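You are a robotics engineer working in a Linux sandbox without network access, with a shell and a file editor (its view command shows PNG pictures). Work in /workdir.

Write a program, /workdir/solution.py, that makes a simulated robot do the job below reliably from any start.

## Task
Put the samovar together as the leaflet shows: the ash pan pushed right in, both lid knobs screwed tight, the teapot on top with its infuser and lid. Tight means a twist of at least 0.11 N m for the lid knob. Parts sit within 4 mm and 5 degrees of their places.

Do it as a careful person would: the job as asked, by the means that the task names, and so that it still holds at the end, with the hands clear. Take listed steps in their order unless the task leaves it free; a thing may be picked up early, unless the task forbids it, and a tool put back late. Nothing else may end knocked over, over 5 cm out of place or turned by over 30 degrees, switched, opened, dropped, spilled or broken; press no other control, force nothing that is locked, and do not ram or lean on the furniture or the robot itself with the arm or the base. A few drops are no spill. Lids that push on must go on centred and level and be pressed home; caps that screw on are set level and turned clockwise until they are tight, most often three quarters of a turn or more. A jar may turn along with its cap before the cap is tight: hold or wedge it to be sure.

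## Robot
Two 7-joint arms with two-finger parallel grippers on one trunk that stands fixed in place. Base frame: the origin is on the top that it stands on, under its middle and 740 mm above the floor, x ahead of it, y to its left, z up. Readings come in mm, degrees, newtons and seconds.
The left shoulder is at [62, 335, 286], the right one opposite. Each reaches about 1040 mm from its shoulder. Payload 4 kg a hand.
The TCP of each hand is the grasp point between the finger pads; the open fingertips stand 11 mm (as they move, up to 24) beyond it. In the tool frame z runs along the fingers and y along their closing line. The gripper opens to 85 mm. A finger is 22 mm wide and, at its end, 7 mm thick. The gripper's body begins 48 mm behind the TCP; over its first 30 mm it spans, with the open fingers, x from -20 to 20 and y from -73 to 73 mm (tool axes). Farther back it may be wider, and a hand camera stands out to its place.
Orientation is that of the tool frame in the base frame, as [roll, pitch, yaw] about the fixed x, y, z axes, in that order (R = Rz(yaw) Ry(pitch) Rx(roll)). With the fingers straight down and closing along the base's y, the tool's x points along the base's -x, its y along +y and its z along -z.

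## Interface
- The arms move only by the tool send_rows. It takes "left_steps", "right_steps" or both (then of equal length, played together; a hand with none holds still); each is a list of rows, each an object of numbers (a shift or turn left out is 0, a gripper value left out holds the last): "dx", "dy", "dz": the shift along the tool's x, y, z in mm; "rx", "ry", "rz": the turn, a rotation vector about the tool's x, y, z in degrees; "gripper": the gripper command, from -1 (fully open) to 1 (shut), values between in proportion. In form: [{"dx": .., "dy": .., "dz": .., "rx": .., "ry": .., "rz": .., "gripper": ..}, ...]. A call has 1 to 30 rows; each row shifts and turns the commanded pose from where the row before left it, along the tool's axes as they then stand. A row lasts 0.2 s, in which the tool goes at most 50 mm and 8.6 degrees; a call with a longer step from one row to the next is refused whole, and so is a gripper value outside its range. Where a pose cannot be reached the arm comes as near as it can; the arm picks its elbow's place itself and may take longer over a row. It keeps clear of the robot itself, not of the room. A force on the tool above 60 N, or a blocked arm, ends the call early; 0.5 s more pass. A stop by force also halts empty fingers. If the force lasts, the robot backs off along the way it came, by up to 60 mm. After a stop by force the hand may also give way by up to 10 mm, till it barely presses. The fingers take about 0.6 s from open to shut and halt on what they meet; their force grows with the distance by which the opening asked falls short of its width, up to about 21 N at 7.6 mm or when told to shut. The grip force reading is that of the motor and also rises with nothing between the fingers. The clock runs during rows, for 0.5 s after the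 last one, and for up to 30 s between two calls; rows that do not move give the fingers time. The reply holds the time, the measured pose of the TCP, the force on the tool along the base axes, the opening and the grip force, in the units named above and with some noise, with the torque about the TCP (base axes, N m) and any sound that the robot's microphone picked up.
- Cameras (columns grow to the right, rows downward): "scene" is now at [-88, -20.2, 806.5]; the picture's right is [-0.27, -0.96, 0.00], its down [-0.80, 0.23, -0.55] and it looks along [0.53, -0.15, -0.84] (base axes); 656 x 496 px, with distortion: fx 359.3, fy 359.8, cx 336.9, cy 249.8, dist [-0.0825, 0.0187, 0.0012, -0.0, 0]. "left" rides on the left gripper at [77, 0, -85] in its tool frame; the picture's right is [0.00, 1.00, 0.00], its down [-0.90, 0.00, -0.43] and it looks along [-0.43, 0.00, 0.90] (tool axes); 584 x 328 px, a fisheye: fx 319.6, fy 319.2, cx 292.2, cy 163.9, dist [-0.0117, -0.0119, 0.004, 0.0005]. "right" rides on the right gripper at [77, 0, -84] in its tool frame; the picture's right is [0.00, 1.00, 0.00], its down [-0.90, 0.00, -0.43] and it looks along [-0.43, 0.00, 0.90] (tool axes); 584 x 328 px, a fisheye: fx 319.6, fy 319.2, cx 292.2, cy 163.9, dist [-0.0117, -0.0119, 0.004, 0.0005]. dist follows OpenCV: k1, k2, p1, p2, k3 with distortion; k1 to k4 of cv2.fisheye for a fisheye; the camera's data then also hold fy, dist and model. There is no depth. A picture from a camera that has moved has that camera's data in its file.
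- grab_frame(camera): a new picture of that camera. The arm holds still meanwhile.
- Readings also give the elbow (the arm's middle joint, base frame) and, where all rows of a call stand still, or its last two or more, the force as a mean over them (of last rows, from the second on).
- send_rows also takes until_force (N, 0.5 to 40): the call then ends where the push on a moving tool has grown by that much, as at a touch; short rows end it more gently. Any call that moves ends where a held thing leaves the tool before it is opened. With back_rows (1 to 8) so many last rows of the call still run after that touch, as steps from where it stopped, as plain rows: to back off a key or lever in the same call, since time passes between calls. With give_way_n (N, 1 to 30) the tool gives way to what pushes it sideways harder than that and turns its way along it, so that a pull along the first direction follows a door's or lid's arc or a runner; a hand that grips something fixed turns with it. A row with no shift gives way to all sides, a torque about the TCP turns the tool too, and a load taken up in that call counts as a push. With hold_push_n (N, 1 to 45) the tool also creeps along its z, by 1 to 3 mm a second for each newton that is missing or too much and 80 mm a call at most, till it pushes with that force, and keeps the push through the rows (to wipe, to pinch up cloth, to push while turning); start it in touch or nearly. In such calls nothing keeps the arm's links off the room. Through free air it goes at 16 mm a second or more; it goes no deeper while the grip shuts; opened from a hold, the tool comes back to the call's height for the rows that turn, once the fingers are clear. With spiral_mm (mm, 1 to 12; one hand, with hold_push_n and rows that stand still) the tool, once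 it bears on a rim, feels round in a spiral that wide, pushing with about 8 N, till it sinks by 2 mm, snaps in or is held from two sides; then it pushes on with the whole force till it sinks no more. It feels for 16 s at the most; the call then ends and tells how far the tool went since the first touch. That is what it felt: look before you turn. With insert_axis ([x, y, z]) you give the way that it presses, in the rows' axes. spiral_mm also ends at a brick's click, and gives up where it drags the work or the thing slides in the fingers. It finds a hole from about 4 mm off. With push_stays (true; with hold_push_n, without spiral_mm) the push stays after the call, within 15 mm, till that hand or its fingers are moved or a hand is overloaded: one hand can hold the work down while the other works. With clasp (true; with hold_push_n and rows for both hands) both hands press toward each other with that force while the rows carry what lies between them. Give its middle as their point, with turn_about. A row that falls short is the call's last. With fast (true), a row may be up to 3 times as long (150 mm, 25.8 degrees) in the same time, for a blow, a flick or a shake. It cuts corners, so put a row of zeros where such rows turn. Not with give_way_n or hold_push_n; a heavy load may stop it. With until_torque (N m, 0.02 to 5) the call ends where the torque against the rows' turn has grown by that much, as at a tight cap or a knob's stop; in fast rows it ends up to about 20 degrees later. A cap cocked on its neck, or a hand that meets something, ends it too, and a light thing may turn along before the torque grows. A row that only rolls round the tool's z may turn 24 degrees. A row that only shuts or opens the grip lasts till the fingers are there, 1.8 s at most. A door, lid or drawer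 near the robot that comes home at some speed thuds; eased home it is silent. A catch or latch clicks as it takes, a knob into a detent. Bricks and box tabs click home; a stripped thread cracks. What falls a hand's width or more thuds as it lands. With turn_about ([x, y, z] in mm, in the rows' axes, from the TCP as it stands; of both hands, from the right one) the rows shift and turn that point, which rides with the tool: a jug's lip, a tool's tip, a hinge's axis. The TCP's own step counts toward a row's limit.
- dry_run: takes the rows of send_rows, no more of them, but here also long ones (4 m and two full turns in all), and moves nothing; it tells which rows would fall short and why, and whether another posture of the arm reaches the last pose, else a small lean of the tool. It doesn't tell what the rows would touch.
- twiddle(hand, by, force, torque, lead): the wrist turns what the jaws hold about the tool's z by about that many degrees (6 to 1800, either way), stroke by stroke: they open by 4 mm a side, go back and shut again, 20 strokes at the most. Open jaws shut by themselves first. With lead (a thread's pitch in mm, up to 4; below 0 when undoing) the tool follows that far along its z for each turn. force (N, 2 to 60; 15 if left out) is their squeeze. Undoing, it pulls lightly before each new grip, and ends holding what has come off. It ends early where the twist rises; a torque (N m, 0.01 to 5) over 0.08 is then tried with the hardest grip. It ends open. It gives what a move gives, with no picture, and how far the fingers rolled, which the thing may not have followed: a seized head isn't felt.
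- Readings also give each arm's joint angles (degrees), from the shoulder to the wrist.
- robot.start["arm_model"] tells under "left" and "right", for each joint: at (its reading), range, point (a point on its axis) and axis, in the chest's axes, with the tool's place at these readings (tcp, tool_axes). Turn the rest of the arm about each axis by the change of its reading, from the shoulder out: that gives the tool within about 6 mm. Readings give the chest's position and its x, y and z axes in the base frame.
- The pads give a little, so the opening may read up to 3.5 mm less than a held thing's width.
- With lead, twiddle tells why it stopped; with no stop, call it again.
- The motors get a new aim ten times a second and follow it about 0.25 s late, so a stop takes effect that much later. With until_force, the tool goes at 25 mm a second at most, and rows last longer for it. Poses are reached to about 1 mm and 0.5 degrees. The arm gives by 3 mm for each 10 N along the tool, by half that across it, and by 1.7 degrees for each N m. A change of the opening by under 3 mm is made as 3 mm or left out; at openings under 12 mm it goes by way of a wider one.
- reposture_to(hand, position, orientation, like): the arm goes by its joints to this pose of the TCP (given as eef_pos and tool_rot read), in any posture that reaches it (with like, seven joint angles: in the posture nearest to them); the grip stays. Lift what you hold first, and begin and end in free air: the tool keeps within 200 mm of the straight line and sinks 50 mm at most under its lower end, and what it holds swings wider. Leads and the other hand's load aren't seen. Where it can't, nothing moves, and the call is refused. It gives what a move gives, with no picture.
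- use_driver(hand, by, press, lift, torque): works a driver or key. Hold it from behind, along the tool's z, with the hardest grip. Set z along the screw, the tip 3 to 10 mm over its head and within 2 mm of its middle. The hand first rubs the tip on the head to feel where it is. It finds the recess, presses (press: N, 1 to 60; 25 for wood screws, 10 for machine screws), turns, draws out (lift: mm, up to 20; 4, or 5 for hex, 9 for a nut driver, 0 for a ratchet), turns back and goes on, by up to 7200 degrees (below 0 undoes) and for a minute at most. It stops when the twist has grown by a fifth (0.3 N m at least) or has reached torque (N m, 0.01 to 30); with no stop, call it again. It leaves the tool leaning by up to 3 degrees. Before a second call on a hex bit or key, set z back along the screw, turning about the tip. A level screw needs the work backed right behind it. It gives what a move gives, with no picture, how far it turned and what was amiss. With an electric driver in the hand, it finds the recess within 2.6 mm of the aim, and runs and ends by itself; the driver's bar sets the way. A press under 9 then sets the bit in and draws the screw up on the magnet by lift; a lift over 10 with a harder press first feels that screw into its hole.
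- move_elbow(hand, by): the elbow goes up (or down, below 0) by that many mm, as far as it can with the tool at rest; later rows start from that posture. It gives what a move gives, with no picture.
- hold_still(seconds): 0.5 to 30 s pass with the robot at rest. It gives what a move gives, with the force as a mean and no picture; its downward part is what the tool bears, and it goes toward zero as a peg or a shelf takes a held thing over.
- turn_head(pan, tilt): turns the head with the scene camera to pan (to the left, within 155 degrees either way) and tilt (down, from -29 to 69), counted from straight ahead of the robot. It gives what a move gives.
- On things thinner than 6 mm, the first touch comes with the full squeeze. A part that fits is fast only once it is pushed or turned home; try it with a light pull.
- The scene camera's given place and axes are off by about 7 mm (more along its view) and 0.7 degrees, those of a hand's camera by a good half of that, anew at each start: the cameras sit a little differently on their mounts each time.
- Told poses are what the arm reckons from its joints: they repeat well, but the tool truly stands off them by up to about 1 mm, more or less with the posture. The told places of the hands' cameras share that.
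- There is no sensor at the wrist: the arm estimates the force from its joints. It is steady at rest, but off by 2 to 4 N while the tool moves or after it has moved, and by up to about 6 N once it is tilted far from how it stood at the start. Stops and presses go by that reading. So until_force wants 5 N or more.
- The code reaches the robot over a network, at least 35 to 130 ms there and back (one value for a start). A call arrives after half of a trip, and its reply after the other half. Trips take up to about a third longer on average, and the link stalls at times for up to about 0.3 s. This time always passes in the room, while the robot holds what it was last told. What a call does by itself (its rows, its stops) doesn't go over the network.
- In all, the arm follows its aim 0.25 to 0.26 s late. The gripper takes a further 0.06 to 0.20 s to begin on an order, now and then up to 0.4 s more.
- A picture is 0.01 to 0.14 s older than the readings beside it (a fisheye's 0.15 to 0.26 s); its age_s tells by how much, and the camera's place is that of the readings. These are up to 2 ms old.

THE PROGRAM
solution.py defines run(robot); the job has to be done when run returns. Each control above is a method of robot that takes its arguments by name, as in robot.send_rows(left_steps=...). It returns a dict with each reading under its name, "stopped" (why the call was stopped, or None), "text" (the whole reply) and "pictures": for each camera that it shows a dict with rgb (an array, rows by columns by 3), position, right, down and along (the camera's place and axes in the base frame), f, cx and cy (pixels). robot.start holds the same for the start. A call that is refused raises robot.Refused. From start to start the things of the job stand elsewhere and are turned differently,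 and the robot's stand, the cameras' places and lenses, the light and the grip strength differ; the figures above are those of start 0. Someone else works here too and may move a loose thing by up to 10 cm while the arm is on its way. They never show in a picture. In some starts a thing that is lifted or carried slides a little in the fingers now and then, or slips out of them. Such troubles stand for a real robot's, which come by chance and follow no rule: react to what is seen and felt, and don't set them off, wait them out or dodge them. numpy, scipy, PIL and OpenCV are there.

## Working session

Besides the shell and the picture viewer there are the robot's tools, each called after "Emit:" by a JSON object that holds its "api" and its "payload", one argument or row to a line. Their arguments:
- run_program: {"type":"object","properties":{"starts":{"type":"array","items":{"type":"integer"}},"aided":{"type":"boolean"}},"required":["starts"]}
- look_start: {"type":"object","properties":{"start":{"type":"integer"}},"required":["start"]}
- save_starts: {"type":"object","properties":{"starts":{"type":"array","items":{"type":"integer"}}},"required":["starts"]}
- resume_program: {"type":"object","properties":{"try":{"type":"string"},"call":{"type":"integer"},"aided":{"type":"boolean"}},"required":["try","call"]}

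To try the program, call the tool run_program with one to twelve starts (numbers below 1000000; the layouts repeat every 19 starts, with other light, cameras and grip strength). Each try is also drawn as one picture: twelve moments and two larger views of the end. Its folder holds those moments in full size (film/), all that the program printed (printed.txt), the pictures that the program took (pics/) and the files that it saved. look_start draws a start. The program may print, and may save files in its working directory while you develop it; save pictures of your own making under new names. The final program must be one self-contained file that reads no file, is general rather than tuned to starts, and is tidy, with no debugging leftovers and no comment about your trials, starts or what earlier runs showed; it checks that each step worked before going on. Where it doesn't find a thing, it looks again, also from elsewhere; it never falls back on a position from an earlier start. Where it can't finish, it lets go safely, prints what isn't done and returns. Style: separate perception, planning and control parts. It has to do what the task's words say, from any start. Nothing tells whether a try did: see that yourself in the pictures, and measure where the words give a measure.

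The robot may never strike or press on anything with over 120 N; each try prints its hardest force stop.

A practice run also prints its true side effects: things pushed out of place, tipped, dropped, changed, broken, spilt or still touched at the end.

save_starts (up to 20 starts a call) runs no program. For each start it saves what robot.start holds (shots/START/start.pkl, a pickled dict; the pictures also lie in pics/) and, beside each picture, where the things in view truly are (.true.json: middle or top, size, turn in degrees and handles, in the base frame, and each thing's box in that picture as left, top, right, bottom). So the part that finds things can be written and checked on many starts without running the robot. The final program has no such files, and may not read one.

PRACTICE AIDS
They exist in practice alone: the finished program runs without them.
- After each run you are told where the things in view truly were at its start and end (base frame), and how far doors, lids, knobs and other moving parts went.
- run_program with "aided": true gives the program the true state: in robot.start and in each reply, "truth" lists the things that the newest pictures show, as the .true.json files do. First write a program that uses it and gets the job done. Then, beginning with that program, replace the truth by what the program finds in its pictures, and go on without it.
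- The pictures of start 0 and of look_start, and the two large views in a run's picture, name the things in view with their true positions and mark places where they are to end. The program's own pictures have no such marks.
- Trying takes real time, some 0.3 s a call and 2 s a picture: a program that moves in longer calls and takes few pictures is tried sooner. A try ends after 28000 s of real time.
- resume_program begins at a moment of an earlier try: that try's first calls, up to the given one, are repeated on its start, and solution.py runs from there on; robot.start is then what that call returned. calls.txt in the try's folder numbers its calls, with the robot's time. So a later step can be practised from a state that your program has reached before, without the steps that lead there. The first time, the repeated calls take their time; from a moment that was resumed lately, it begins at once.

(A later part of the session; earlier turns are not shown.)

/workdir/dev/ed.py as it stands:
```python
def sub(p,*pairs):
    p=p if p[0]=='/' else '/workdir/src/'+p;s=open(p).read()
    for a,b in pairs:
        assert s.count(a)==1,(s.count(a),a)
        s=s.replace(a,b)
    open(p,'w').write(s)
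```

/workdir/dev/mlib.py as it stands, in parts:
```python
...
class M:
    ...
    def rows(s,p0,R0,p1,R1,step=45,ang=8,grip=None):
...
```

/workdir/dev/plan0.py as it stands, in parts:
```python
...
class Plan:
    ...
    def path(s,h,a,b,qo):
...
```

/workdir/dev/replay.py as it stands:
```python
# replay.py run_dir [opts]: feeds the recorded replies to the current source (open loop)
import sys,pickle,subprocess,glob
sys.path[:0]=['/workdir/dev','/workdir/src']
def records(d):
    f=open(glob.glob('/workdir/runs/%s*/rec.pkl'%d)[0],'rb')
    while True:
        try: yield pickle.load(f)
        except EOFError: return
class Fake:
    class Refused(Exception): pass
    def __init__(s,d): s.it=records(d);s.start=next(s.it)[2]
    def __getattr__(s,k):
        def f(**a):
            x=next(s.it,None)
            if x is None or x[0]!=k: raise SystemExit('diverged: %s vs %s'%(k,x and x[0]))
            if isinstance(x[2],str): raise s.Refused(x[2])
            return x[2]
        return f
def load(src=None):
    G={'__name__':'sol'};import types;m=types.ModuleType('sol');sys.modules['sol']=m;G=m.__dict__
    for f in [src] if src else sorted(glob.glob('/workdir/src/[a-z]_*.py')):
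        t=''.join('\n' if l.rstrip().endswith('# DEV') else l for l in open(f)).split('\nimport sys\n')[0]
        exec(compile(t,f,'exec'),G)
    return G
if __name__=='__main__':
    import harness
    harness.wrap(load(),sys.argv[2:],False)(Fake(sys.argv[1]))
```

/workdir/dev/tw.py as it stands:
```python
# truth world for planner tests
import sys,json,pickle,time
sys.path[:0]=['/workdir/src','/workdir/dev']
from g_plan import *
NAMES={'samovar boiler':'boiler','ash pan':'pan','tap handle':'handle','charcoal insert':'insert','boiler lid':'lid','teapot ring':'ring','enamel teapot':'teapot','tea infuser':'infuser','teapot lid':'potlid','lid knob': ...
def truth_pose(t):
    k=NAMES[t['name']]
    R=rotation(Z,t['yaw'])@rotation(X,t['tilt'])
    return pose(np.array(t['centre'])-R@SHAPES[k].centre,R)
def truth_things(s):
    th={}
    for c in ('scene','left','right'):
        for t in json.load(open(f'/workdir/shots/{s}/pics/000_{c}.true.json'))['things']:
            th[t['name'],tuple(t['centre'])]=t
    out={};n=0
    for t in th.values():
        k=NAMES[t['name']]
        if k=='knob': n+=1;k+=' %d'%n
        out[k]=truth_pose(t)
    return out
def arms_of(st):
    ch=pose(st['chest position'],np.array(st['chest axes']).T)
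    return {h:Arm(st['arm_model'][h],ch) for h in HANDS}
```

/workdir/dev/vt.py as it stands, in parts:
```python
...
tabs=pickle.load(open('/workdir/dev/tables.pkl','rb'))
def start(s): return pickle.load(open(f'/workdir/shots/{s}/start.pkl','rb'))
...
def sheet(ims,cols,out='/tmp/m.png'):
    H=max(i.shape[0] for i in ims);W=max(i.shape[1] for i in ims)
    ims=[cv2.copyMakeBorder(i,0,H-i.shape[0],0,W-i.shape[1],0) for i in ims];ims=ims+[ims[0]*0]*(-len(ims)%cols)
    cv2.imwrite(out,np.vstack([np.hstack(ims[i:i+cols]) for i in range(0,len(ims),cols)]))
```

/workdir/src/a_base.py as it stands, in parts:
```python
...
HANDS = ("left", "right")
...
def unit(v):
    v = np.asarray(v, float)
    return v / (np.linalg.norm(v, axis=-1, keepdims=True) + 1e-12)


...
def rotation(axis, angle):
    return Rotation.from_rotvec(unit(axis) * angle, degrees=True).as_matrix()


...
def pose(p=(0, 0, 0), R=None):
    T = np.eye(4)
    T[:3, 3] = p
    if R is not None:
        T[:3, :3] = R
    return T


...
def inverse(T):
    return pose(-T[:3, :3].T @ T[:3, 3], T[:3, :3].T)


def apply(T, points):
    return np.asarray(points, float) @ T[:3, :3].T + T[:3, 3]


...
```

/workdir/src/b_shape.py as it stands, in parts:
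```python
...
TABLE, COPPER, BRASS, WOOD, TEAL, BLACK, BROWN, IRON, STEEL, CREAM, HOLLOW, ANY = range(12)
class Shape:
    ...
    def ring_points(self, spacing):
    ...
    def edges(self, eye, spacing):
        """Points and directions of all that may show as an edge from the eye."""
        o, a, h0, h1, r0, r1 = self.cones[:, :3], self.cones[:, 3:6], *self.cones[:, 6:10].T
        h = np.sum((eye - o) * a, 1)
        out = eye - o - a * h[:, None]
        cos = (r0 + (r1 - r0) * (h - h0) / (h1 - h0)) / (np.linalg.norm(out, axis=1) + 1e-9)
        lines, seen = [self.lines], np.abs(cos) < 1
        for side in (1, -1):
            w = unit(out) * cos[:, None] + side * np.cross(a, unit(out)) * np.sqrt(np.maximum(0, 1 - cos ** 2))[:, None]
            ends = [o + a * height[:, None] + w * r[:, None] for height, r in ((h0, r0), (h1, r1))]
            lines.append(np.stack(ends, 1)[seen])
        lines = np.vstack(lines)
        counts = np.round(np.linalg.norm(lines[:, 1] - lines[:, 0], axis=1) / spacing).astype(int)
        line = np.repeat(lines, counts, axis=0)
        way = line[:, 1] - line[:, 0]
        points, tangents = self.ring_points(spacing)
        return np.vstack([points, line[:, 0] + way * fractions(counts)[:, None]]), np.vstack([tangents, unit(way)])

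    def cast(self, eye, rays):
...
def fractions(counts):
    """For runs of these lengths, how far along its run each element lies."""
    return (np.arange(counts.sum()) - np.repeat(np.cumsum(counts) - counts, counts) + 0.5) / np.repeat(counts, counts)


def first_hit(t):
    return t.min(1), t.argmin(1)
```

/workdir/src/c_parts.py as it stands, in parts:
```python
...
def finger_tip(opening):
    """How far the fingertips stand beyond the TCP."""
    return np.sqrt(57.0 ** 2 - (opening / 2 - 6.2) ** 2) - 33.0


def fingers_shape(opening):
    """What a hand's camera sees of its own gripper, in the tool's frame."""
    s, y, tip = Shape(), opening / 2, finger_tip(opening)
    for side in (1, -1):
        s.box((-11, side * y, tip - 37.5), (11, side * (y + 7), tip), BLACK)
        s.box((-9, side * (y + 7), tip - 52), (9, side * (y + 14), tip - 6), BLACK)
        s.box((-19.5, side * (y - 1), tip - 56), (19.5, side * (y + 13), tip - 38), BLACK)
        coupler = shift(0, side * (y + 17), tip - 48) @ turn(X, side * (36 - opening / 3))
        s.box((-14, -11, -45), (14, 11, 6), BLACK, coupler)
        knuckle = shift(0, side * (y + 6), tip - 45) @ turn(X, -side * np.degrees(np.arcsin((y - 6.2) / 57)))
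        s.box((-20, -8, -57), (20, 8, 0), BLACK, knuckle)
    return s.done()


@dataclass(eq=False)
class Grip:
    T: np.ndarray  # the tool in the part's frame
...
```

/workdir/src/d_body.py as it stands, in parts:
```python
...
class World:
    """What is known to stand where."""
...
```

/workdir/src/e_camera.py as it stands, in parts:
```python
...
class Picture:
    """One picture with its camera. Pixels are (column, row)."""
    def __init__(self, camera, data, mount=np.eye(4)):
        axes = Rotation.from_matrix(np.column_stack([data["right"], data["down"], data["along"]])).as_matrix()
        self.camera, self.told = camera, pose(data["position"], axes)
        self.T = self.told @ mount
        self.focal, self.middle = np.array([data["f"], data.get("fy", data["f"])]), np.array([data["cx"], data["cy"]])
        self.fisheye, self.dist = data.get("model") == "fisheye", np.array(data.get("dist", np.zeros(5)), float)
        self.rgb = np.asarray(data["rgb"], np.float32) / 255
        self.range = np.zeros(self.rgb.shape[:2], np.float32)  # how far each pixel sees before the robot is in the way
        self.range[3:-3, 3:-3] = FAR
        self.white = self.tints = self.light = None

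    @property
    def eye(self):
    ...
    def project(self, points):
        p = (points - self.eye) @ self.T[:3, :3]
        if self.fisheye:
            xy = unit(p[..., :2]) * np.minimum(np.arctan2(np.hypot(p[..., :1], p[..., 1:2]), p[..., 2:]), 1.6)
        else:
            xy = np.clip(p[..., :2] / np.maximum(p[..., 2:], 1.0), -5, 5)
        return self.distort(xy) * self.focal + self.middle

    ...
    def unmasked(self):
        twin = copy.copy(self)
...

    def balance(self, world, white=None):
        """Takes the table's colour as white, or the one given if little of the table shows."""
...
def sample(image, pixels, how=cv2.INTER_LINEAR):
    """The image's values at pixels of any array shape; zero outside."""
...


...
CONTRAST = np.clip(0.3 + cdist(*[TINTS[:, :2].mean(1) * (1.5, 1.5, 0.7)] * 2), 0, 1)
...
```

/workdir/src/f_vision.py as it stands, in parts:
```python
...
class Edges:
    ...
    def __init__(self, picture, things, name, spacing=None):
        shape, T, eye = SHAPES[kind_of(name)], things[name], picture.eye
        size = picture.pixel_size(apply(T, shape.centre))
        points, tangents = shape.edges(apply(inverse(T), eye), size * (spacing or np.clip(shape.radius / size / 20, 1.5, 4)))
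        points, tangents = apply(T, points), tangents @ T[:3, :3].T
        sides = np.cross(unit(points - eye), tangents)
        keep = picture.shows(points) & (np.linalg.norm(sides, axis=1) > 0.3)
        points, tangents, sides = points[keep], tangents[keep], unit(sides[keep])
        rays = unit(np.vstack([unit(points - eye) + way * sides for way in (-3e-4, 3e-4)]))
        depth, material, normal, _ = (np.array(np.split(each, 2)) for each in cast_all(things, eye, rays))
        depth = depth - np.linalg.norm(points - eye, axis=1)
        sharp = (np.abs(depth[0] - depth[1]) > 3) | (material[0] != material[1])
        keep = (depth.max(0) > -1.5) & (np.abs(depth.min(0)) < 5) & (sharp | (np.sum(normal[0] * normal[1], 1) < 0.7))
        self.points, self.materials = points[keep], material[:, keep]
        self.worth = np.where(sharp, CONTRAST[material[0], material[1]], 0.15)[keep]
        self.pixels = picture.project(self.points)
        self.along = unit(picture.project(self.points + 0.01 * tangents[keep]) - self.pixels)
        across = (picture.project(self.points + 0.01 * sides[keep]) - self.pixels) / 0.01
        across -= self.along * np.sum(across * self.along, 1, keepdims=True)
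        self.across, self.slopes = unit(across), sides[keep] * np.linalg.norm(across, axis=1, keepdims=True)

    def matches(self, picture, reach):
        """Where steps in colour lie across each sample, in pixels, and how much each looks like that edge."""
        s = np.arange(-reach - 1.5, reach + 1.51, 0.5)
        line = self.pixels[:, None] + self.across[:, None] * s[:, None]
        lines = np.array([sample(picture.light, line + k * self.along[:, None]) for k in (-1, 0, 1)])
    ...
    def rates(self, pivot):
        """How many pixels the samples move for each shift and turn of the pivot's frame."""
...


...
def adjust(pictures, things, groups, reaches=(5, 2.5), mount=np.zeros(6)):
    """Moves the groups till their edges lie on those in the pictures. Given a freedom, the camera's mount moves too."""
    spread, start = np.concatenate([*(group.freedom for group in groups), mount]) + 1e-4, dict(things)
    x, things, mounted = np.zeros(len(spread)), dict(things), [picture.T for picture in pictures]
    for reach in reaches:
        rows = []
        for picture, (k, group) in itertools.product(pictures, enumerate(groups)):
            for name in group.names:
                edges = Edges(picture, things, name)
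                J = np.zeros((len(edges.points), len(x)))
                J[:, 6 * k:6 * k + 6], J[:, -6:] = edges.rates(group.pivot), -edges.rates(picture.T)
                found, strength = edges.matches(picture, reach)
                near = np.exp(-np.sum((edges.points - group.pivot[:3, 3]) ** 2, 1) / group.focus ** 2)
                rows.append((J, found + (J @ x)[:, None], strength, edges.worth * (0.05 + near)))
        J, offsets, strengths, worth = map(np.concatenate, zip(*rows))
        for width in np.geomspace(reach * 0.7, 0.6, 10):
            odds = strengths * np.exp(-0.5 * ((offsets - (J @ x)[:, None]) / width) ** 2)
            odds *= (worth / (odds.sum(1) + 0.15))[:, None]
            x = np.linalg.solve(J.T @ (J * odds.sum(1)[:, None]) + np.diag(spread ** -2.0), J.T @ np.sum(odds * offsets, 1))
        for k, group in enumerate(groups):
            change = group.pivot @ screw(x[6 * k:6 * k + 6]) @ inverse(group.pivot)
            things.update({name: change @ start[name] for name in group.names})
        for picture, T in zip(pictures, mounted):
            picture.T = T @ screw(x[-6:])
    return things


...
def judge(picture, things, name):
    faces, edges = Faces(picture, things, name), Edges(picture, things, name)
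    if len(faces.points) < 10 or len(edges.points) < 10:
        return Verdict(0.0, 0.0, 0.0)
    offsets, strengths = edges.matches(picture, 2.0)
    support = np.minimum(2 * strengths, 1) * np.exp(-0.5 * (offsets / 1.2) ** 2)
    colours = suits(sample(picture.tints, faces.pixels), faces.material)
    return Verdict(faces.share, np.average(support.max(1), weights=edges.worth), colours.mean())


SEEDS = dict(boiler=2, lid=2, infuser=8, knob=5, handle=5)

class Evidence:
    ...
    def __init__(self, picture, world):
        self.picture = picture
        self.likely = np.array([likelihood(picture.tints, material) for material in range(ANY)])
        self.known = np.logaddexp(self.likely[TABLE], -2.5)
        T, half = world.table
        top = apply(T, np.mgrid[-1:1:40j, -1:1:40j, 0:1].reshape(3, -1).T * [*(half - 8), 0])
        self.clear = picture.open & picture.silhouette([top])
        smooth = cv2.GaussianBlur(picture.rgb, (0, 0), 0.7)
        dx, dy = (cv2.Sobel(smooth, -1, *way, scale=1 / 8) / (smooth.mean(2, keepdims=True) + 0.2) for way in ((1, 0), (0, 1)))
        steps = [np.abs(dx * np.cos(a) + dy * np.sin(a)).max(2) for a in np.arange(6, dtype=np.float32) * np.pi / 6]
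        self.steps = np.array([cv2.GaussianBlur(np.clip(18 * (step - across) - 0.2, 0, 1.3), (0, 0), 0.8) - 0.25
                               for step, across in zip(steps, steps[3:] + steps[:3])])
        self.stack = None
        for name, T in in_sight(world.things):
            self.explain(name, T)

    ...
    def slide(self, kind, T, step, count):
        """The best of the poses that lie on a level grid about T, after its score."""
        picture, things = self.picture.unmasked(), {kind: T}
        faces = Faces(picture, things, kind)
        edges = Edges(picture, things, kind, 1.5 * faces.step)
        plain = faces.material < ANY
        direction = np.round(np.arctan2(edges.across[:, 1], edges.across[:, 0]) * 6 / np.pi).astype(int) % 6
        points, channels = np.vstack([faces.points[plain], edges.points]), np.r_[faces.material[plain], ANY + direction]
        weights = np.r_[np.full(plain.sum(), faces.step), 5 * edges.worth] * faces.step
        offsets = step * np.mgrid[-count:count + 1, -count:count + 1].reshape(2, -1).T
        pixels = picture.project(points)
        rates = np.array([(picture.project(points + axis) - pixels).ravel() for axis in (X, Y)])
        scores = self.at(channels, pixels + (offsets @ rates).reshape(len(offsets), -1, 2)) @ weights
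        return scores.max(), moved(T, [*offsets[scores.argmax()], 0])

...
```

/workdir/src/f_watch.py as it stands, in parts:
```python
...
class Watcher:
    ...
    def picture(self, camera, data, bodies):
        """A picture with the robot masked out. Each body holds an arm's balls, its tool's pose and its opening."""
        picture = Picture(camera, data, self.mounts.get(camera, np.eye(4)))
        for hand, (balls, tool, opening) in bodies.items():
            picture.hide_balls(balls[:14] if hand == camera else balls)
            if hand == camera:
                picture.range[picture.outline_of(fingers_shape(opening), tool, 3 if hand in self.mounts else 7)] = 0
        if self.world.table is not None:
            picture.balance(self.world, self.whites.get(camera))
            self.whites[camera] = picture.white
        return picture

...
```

View /tmp/m.png

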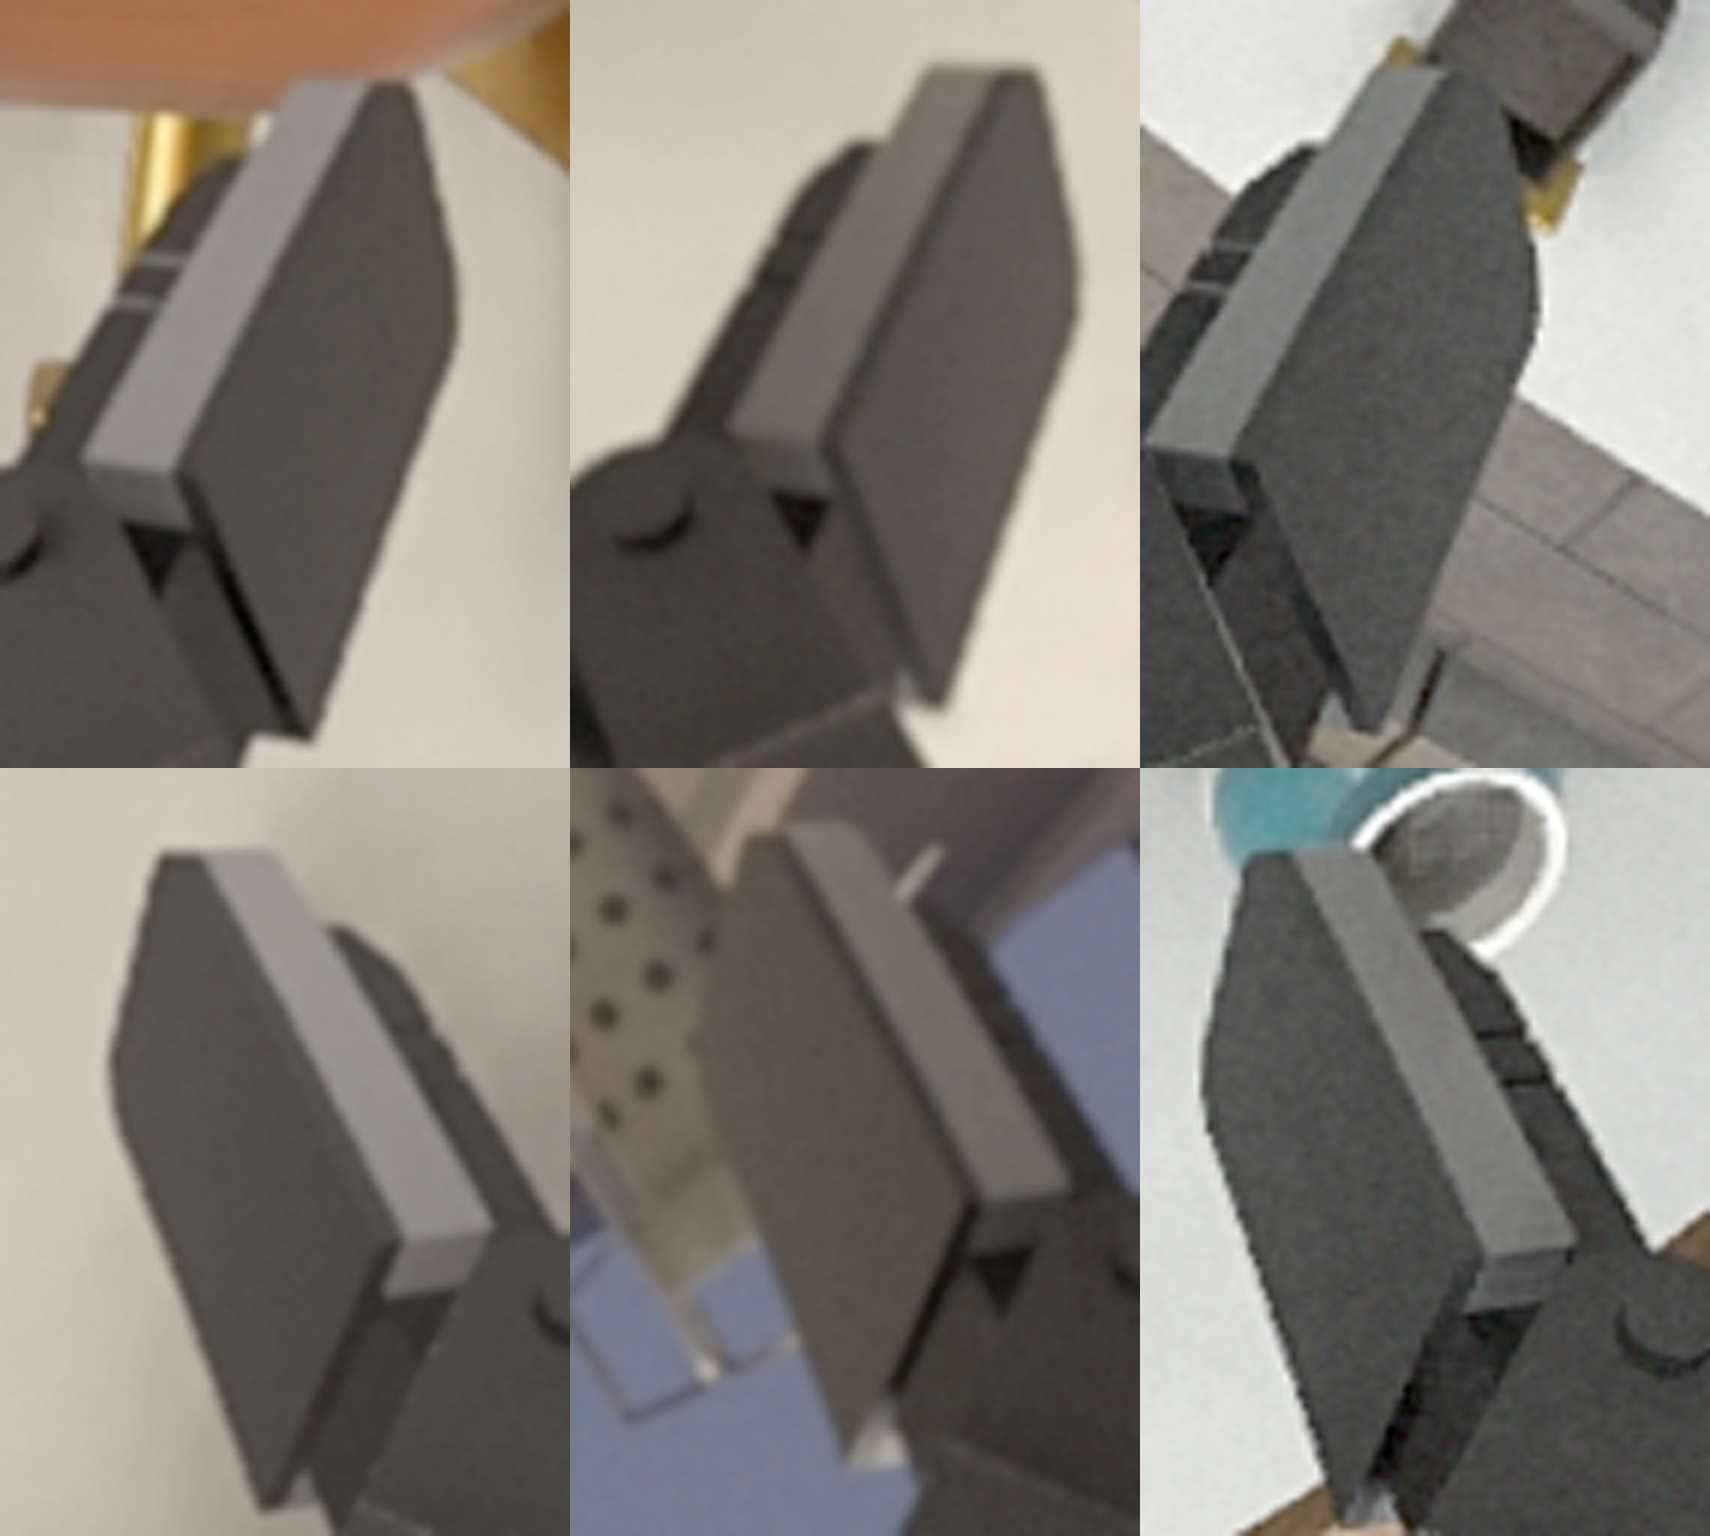

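```bash
cd /workdir && PYTHONPATH=dev python3 - <<'E'
from ed import sub
sub('f_vision.py',('''        self.points, self.materials = points[keep], material[:, keep]
        self.worth = np.where(sharp, CONTRAST[material[0], material[1]], 0.15)[keep]
        self.pixels = picture.project(self.points)
        self.along = unit(picture.project(self.points + 0.01 * tangents[keep]) - self.pixels)
        across = (picture.project(self.points + 0.01 * sides[keep]) - self.pixels) / 0.01
        across -= self.along * np.sum(across * self.along, 1, keepdims=True)
        self.across, self.slopes = unit(across), sides[keep] * np.linalg.norm(across, axis=1, keepdims=True)

    def matches(self, picture, reach):
        """Where steps in colour lie across each sample, in pixels, and how much each looks like that edge."""
        s = np.arange(-reach - 1.5, reach + 1.51, 0.5)
''','''        self.materials, self.worth = material[:, keep], np.where(sharp, CONTRAST[material[0], material[1]], 0.15)[keep]
        self.lay(picture, points[keep], tangents[keep])

    def lay(self, picture, points, tangents):
        """Finds where the samples lie in the picture and how they run there."""
        self.picture, self.points, self.pixels = picture, points, picture.project(points)
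        sides = unit(np.cross(points - picture.eye, tangents))
        self.along = unit(picture.project(points + 0.01 * tangents) - self.pixels)
        across = (picture.project(points + 0.01 * sides) - self.pixels) / 0.01
        across -= self.along * np.sum(across * self.along, 1, keepdims=True)
        self.across, self.slopes = unit(across), sides * np.linalg.norm(across, axis=1, keepdims=True)
        self.direction = np.round(np.arctan2(across[:, 1], across[:, 0]) * 6 / np.pi).astype(int) % 6

    def matches(self, reach):
        """Where steps in colour lie across each sample, in pixels, and how much each looks like that edge."""
        picture, s = self.picture, np.arange(-reach - 1.5, reach + 1.51, 0.5)
'''),
('''@dataclass
class Group:''','''class PadEdges(Edges):
    """Samples of the edges of the finger pads, as the hand's own camera sees them."""

    def __init__(self, picture):
        lines = PAD_LINES + (0, picture.opening / 2, finger_tip(picture.opening))
        lines = apply(picture.tool, np.vstack([lines, lines * (1, -1, 1)]))
        points, tangents = along_lines(lines, 1.0)
        self.materials, self.worth = np.full((2, len(points)), ANY), np.ones(len(points))
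        self.lay(picture.unmasked(), points, tangents)


@dataclass
class Group:'''),
('''                found, strength = edges.matches(picture, reach)
''','''                found, strength = edges.matches(reach)
'''),
('''        J, offsets, strengths, worth = map(''','''        for picture in (picture for picture in pictures if mount.any() and picture.tool is not None):
            edges = PadEdges(picture)
            J = np.hstack([np.zeros((len(edges.points), len(x) - 6)), -edges.rates(picture.T)])
            found, strength = edges.matches(min(reach, 3))
            found, strength = (np.pad(each, ((0, 0), (0, rows[0][1].shape[1] - strength.shape[1]))) for each in
                               np.broadcast_arrays(found, strength))
            rows.append((J, found + (J @ x)[:, None], strength, edges.worth))
        J, offsets, strengths, worth = map('''),
('edges.matches(picture, 2.0)','edges.matches(2.0)'),
('''        smooth = cv2.GaussianBlur(picture.rgb, (0, 0), 0.7)
        dx, dy = (cv2.Sobel(smooth, -1, *way, scale=1 / 8) / (smooth.mean(2, keepdims=True) + 0.2) for way in ((1, 0), (0, 1)))
        steps = [np.abs(dx * np.cos(a) + dy * np.sin(a)).max(2) for a in np.arange(6, dtype=np.float32) * np.pi / 6]
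        self.steps = np.array([cv2.GaussianBlur(np.clip(18 * (step - across) - 0.2, 0, 1.3), (0, 0), 0.8) - 0.25
                               for step, across in zip(steps, steps[3:] + steps[:3])])
        self.stack = None
''','''        self.steps, self.stack = edge_maps(picture), None
'''),
('''SEEDS = dict(''','''def edge_maps(picture):
    """For each of six directions and each pixel, what speaks for an edge."""
    smooth = cv2.GaussianBlur(picture.rgb, (0, 0), 0.7)
    dx, dy = (cv2.Sobel(smooth, -1, *way, scale=1 / 8) / (smooth.mean(2, keepdims=True) + 0.2) for way in ((1, 0), (0, 1)))
    steps = [np.abs(dx * np.cos(a) + dy * np.sin(a)).max(2) for a in np.arange(6, dtype=np.float32) * np.pi / 6]
    return np.array([cv2.GaussianBlur(np.clip(18 * (step - across) - 0.2, 0, 1.3), (0, 0), 0.8) - 0.25
                     for step, across in zip(steps, steps[3:] + steps[:3])])


def shift_to_pads(pictures):
    """The shift of a hand's camera, in its own frame, with which the pads are where its pictures show them."""
    picture, edges = pictures[0], PadEdges(pictures[0])
    maps = np.sum([edge_maps(each) for each in pictures], 0)
    shifts = np.mgrid[-9:9.1:0.75, -9:9.1:0.75, -9:9.1:1.5].reshape(3, -1).T
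    pixels = picture.project(edges.points - (shifts @ picture.T[:3, :3].T)[:, None])
    scores = sum(sample(maps[i], pixels[:, edges.direction == i]).sum(1) for i in range(6))
    return pose(shifts[scores.argmax()])


SEEDS = dict('''),
('''        direction = np.round(np.arctan2(edges.across[:, 1], edges.across[:, 0]) * 6 / np.pi).astype(int) % 6
''',''),
('ANY + direction]\n        weights','ANY + edges.direction]\n        weights'))
sub('b_shape.py',('''        lines = np.vstack(lines)
        counts = np.round(np.linalg.norm(lines[:, 1] - lines[:, 0], axis=1) / spacing).astype(int)
        line = np.repeat(lines, counts, axis=0)
        way = line[:, 1] - line[:, 0]
        points, tangents = self.ring_points(spacing)
        return np.vstack([points, line[:, 0] + way * fractions(counts)[:, None]]), np.vstack([tangents, unit(way)])
''','''        return [np.vstack(both) for both in zip(self.ring_points(spacing), along_lines(np.vstack(lines), spacing))]
'''),('''def first_hit(t):''','''def along_lines(lines, spacing):
    """Evenly spaced points on lines that are given by their ends, and the lines' directions there."""
    counts = np.round(np.linalg.norm(lines[:, 1] - lines[:, 0], axis=1) / spacing).astype(int)
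    line = np.repeat(lines, counts, axis=0)
    way = line[:, 1] - line[:, 0]
    return line[:, 0] + way * fractions(counts)[:, None], unit(way)


def first_hit(t):'''))
sub('e_camera.py',('''        self.white = self.tints = self.light = None
''','''        self.white = self.tints = self.light = None
        self.tool = self.opening = None  # of the hand that carries the camera
'''))
sub('c_parts.py',('''def fingers_shape(opening):''','''# The straight edges of a pad that its hand's camera sees, from the middle of its inner face's tip.
PAD_LINES = np.array([[(-11, 0, -35), (-11, 0, -7)], [(-5, 0, 0), (5, 0, 0)], [(9.5, 1, -1), (9.5, 6, -1)],
                      [(11, 1, -35), (11, 1, -6)], [(11, 7, -35), (11, 7, -6)], [(11, 1.5, -37.5), (11, 6.5, -37.5)]])


def fingers_shape(opening):'''))
sub('f_watch.py',('''            if hand == camera:
''','''            if hand == camera:
                picture.tool, picture.opening = tool, opening
'''))
E
cat > /tmp/r3.py <<'E'
import sys;sys.path[:0]=['/workdir/dev','/workdir/src']
from vt import *
from f_watch import *
ims=[];S=[]
for s in range(19):
  st=start(s)
  for h in HANDS:
    p=Picture(h,st['pictures'][h]);R=Rotation.from_euler('xyz',st[h+'_tool_rot'],degrees=True).as_matrix()
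    p.tool=pose(st[h+'_eef_pos'],R);p.opening=st[h+'_opening'];p.balance(World(table=tabs[s] if isinstance(tabs[s],tuple) else None))
    m=shift_to_pads([p]);p.T=p.told@m;S.append(m[:3,3])
    if s<2: print(np.round(inverse(p.tool)@p.told,4),finger_tip(p.opening))
    e=PadEdges(p);im=cv2.resize((255*p.rgb[...,::-1]**.6).astype(np.uint8),None,fx=4,fy=4,interpolation=cv2.INTER_CUBIC)
    for u in (e.pixels+.5)*4-.5: cv2.circle(im,(int(u[0]*16),int(u[1]*16)),20,(0,255,0),-1,cv2.LINE_AA,4)
    ims.append(np.hstack([im[780:,420:850],im[780:,1500:1930]]))
print(np.array(S).T,np.mean(S,0),np.std(S,0))
sheet(ims[:6],2)
E
python3 /tmp/r3.py
```

```text
[[ -0.    -0.9   -0.43  76.45]
 [  1.    -0.     0.    -0.13]
 [ -0.    -0.43   0.9  -84.93]
 [  0.     0.     0.     1.  ]] 10.863880357305376
[[ -0.    -0.9   -0.43  76.4 ]
 [  1.    -0.    -0.    -0.1 ]
 [ -0.    -0.43   0.9  -84.3 ]
 [  0.     0.     0.     1.  ]] 10.863880357305376
[[ -0.    -0.9   -0.43  76.9 ]
 [  1.    -0.    -0.     0.2 ]
 [ -0.    -0.43   0.9  -84.7 ]
 [  0.     0.     0.     1.  ]] 10.946672228964054
[[ -0.    -0.9   -0.43  76.35]
 [  1.    -0.     0.    -0.3 ]
 [ -0.    -0.43   0.9  -84.33]
 [  0.     0.     0.     1.  ]] 10.946672228964054
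[[ 0.75  0.75  0.75 -2.25 -2.25 -3.    0.    6.75 -3.    0.   -3.   -0.75  0.    1.5   3.75 -3.    1.5   0.75  2.25  4.5   0.75  0.   -3.75 -6.    0.   -0.75 -1.5   0.    3.75 -2.25 -1.5  -1.5
  -2.25 -1.5   1.5  -0.75 -2.25  0.  ]
 [ 0.75 -0.75  5.25  3.75 -4.5   0.    3.    6.    2.25  1.5  -5.25  0.75  2.25  3.75  2.25  0.75 -1.5  -2.25  2.25 -0.75  0.   -0.75  3.   -3.75  2.25 -1.5  -3.    1.5  -1.5   1.5   3.    0.
   1.5   0.    0.   -0.75  1.5   2.25]
 [-6.   -6.    0.    1.5   6.    4.5  -4.5   4.5  -1.5   1.5   1.5  -4.5  -6.   -9.    3.    4.5   4.5  -3.    9.   -1.5  -4.5   3.   -6.   -7.5   1.5   0.   -4.5  -1.5   1.5  -4.5  -1.5   0.
   9.   -3.    3.    0.    0.    0.  ]] [-0.32  0.65 -0.43] [2.44 2.46 4.35]
```

View /tmp/m.png

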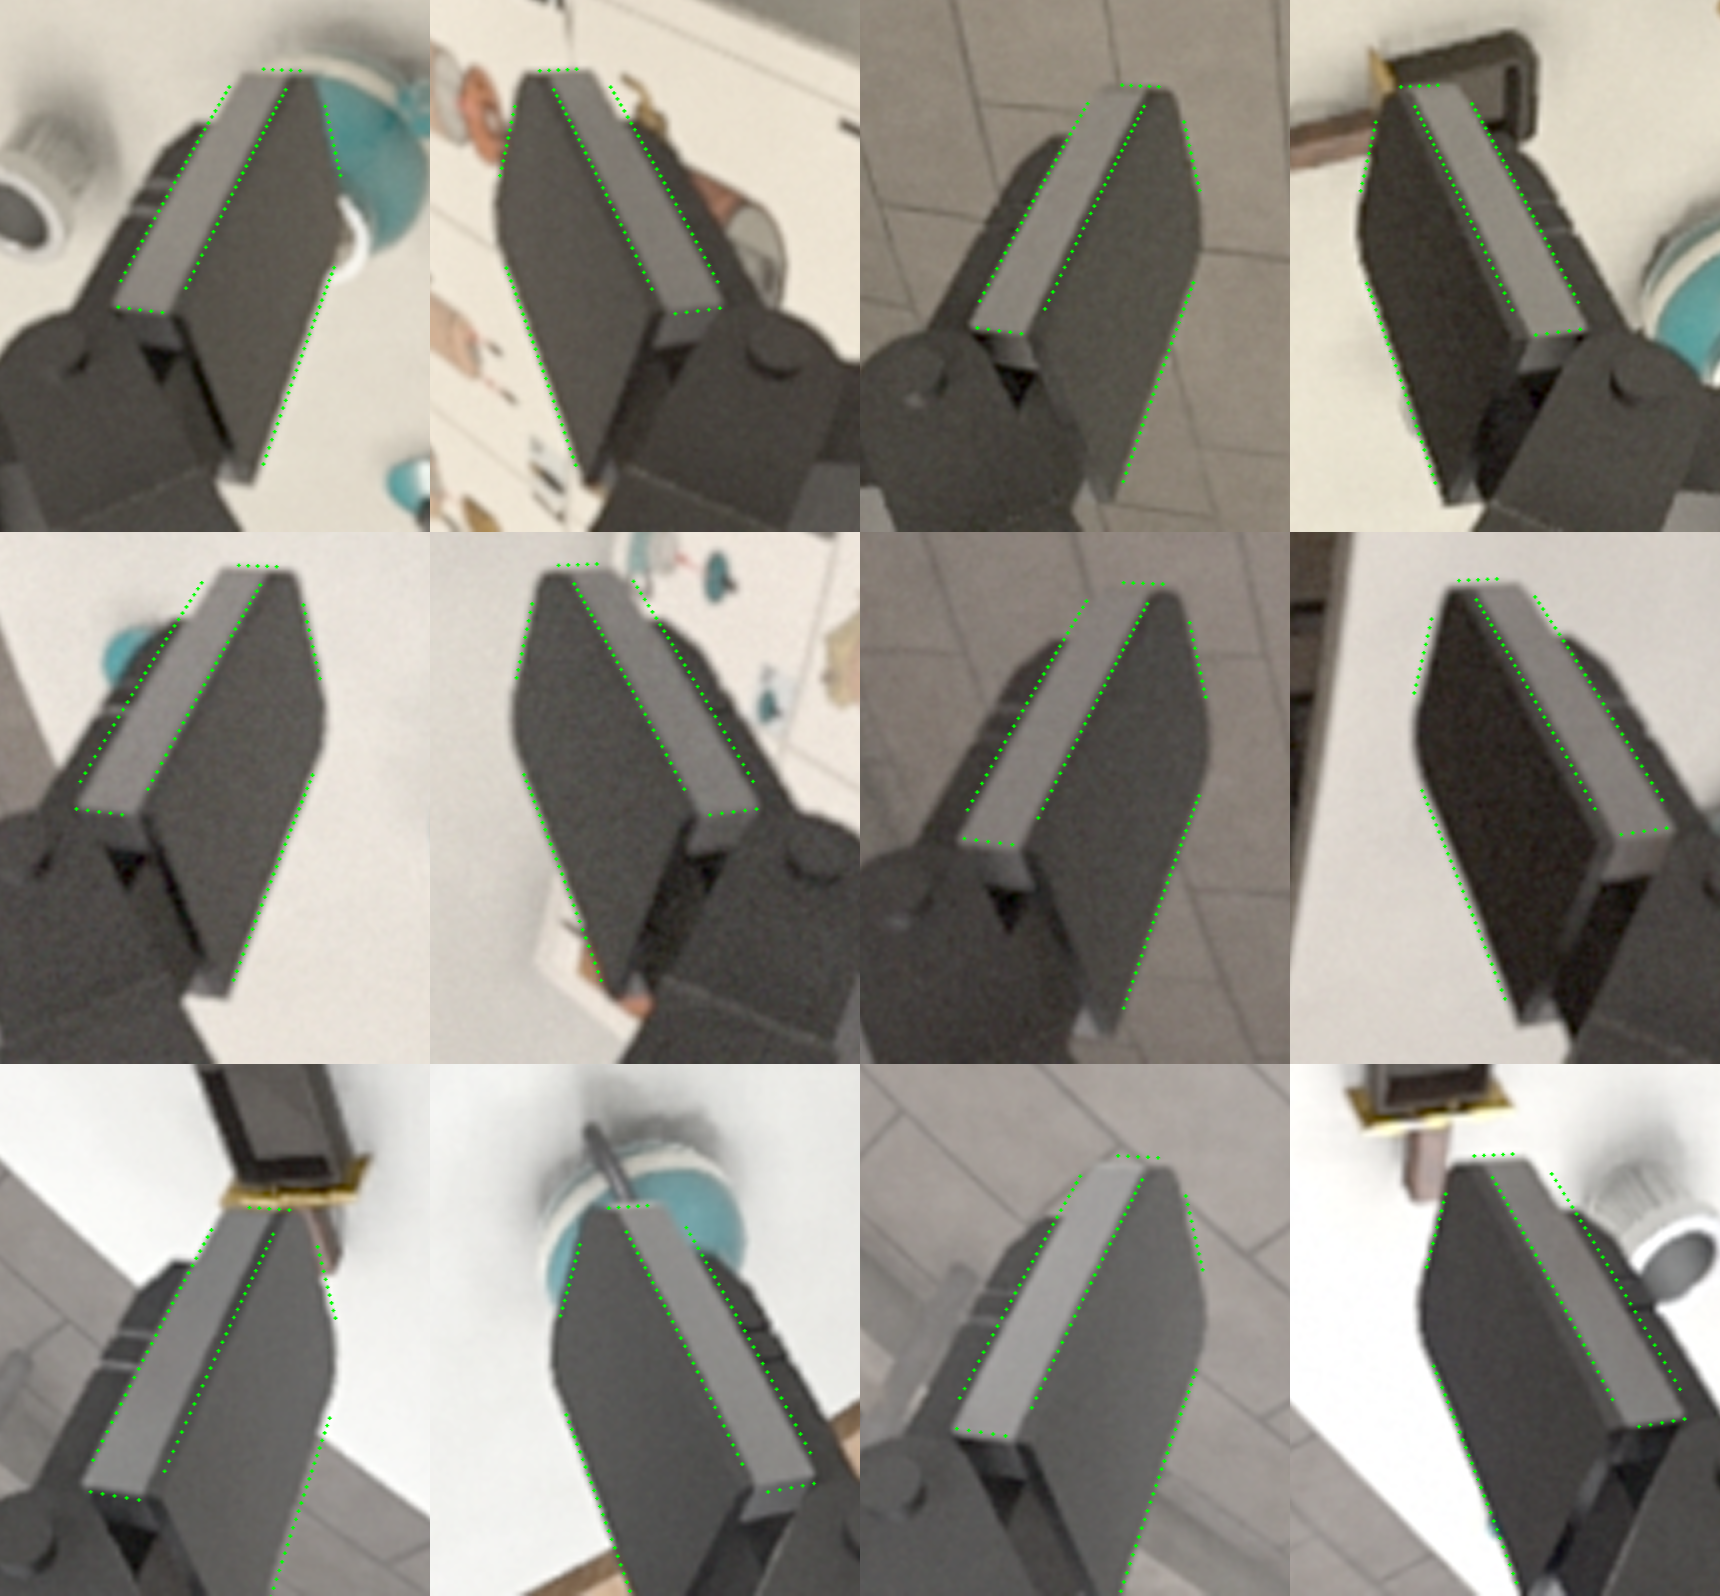

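```bash
cd /workdir && cat > /tmp/r4.py <<'E'
import sys;sys.path[:0]=['/workdir/dev','/workdir/src']
from vt import *
from replay import records
def tool(r,h): return pose(r[h+'_eef_pos'],Rotation.from_euler('xyz',r[h+'_tool_rot'],degrees=True).as_matrix())
def vec(T): return np.r_[T[:3,3],Rotation.from_matrix(T[:3,:3]@rotation(Z,-90)).as_rotvec(degrees=True)]
D={h:[] for h in HANDS};D2={h:[] for h in HANDS}
for k,a,r in records('011'):
    if isinstance(r,str): continue
    if k!='grab_frame':
        last=r
        for c,d in r.get('pictures',{}).items():
            if c in HANDS: D2[c].append(vec(inverse(tool(last,c))@Picture(c,d).told))
    elif a['camera'] in HANDS:
        c=a['camera'];D[c].append(vec(inverse(tool(last,c))@Picture(c,r['pictures'][c]).told))
for DD in D,D2:
  for h in HANDS: print(h,len(DD[h]),np.mean(DD[h],0),np.std(DD[h],0))
for h in HANDS:
    L=[vec(inverse(tool(start(s),h))@Picture(h,start(s)['pictures'][h]).told) for s in range(19)];print(h,np.mean(L,0),np.std(L,0))
print([ (k,list(r.get('pictures',{}))) for k,a,r in records('011')][:8])
E
python3 /tmp/r4.py; cat dev/rect.py; ls runs/006_start17/pics/*.png | wc -l;  ls runs/007_start9/pics/*.png | wc -l; ls runs/008_start4; sed -n 1,200p dev/exp1.py | grep -n "log" | head
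```

```text
left 19 [ 76.53   0.03 -84.87  -0.02 -25.5   -0.02] [0.18 0.27 0.31 0.04 0.05 0.02]
right 33 [ 76.38   0.05 -84.4    0.01 -25.49  -0.01] [0.19 0.23 0.24 0.04 0.03 0.03]
left 1 [ 76.8    0.1  -84.8   -0.04 -25.47  -0.02] [0. 0. 0. 0. 0. 0.]
right 1 [ 76.5   -0.23 -84.3   -0.03 -25.46  -0.05] [0. 0. 0. 0. 0. 0.]
left [ 76.66   0.05 -84.88  -0.01 -25.47  -0.01] [0.19 0.16 0.18 0.06 0.06 0.06]
right [ 76.42  -0.05 -84.35   0.01 -25.47  -0.  ] [0.26 0.18 0.15 0.06 0.04 0.06]
[('start', ['scene', 'right', 'left']), ('reposture_to', []), ('reposture_to', []), ('grab_frame', ['left']), ('reposture_to', []), ('grab_frame', ['left']), ('send_rows', []), ('grab_frame', ['left'])]
import cv2,numpy as np,json,sys
def proj(c,P):
    P=np.asarray(P,float)-np.array(c['position'])
    x=P@np.array(c['right']);y=P@np.array(c['down']);z=P@np.array(c['along'])
    k=c['dist']
    if c['model']=='fisheye':
        r=np.hypot(x,y)+1e-9;t=np.arctan2(r,z);td=t*(1+k[0]*t**2+k[1]*t**4+k[2]*t**6+k[3]*t**8)
        return np.stack([c['f']*td*x/r+c['cx'],c['fy']*td*y/r+c['cy']],-1)
    x=x/z;y=y/z;r2=x*x+y*y;s=1+k[0]*r2+k[1]*r2*r2+k[4]*r2**3
    return np.stack([c['f']*(x*s+2*k[2]*x*y+k[3]*(r2+2*x*x))+c['cx'],c['fy']*(y*s+k[2]*(r2+2*y*y)+2*k[3]*x*y)+c['cy']],-1)
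def load(f):
    c=json.load(open(f[:-4]+'.json'));c['bgr']=cv2.imread(f);c['rgb']=c['bgr'][...,::-1].copy();return c
def plane(c,o,u,v,w,h,s):
    a,b=np.meshgrid((np.arange(int(w*s))/s-w/2),(np.arange(int(h*s))/s-h/2))
    P=np.array(o)+a[...,None]*np.array(u)+b[...,None]*np.array(v)
    uv=proj(c,P).astype(np.float32)
    return cv2.remap(c['bgr'],uv[...,0],uv[...,1],cv2.INTER_CUBIC)
54
19
calls.txt
film
film.png
log.pkl
pics
printed.txt
solution.py
8:        s.rig=r=Rig(robot);s.robot=robot;s.P=Planner(r.arms);s.w=World();s.log=[]
24:        s.log.append(dict(tag=tag,name=name,cam=h,data=rep['pictures'][h],truth=rep.get('truth'),q=s.rig.postures(),op={k:s.rig.opening(k) for k in HANDS},tool=s.rig.tool(h) if h!='scene' else None,things=dict(s.w.things),held=s.held))
25:        pickle.dump(s.log,open('log.pkl','wb'))
```

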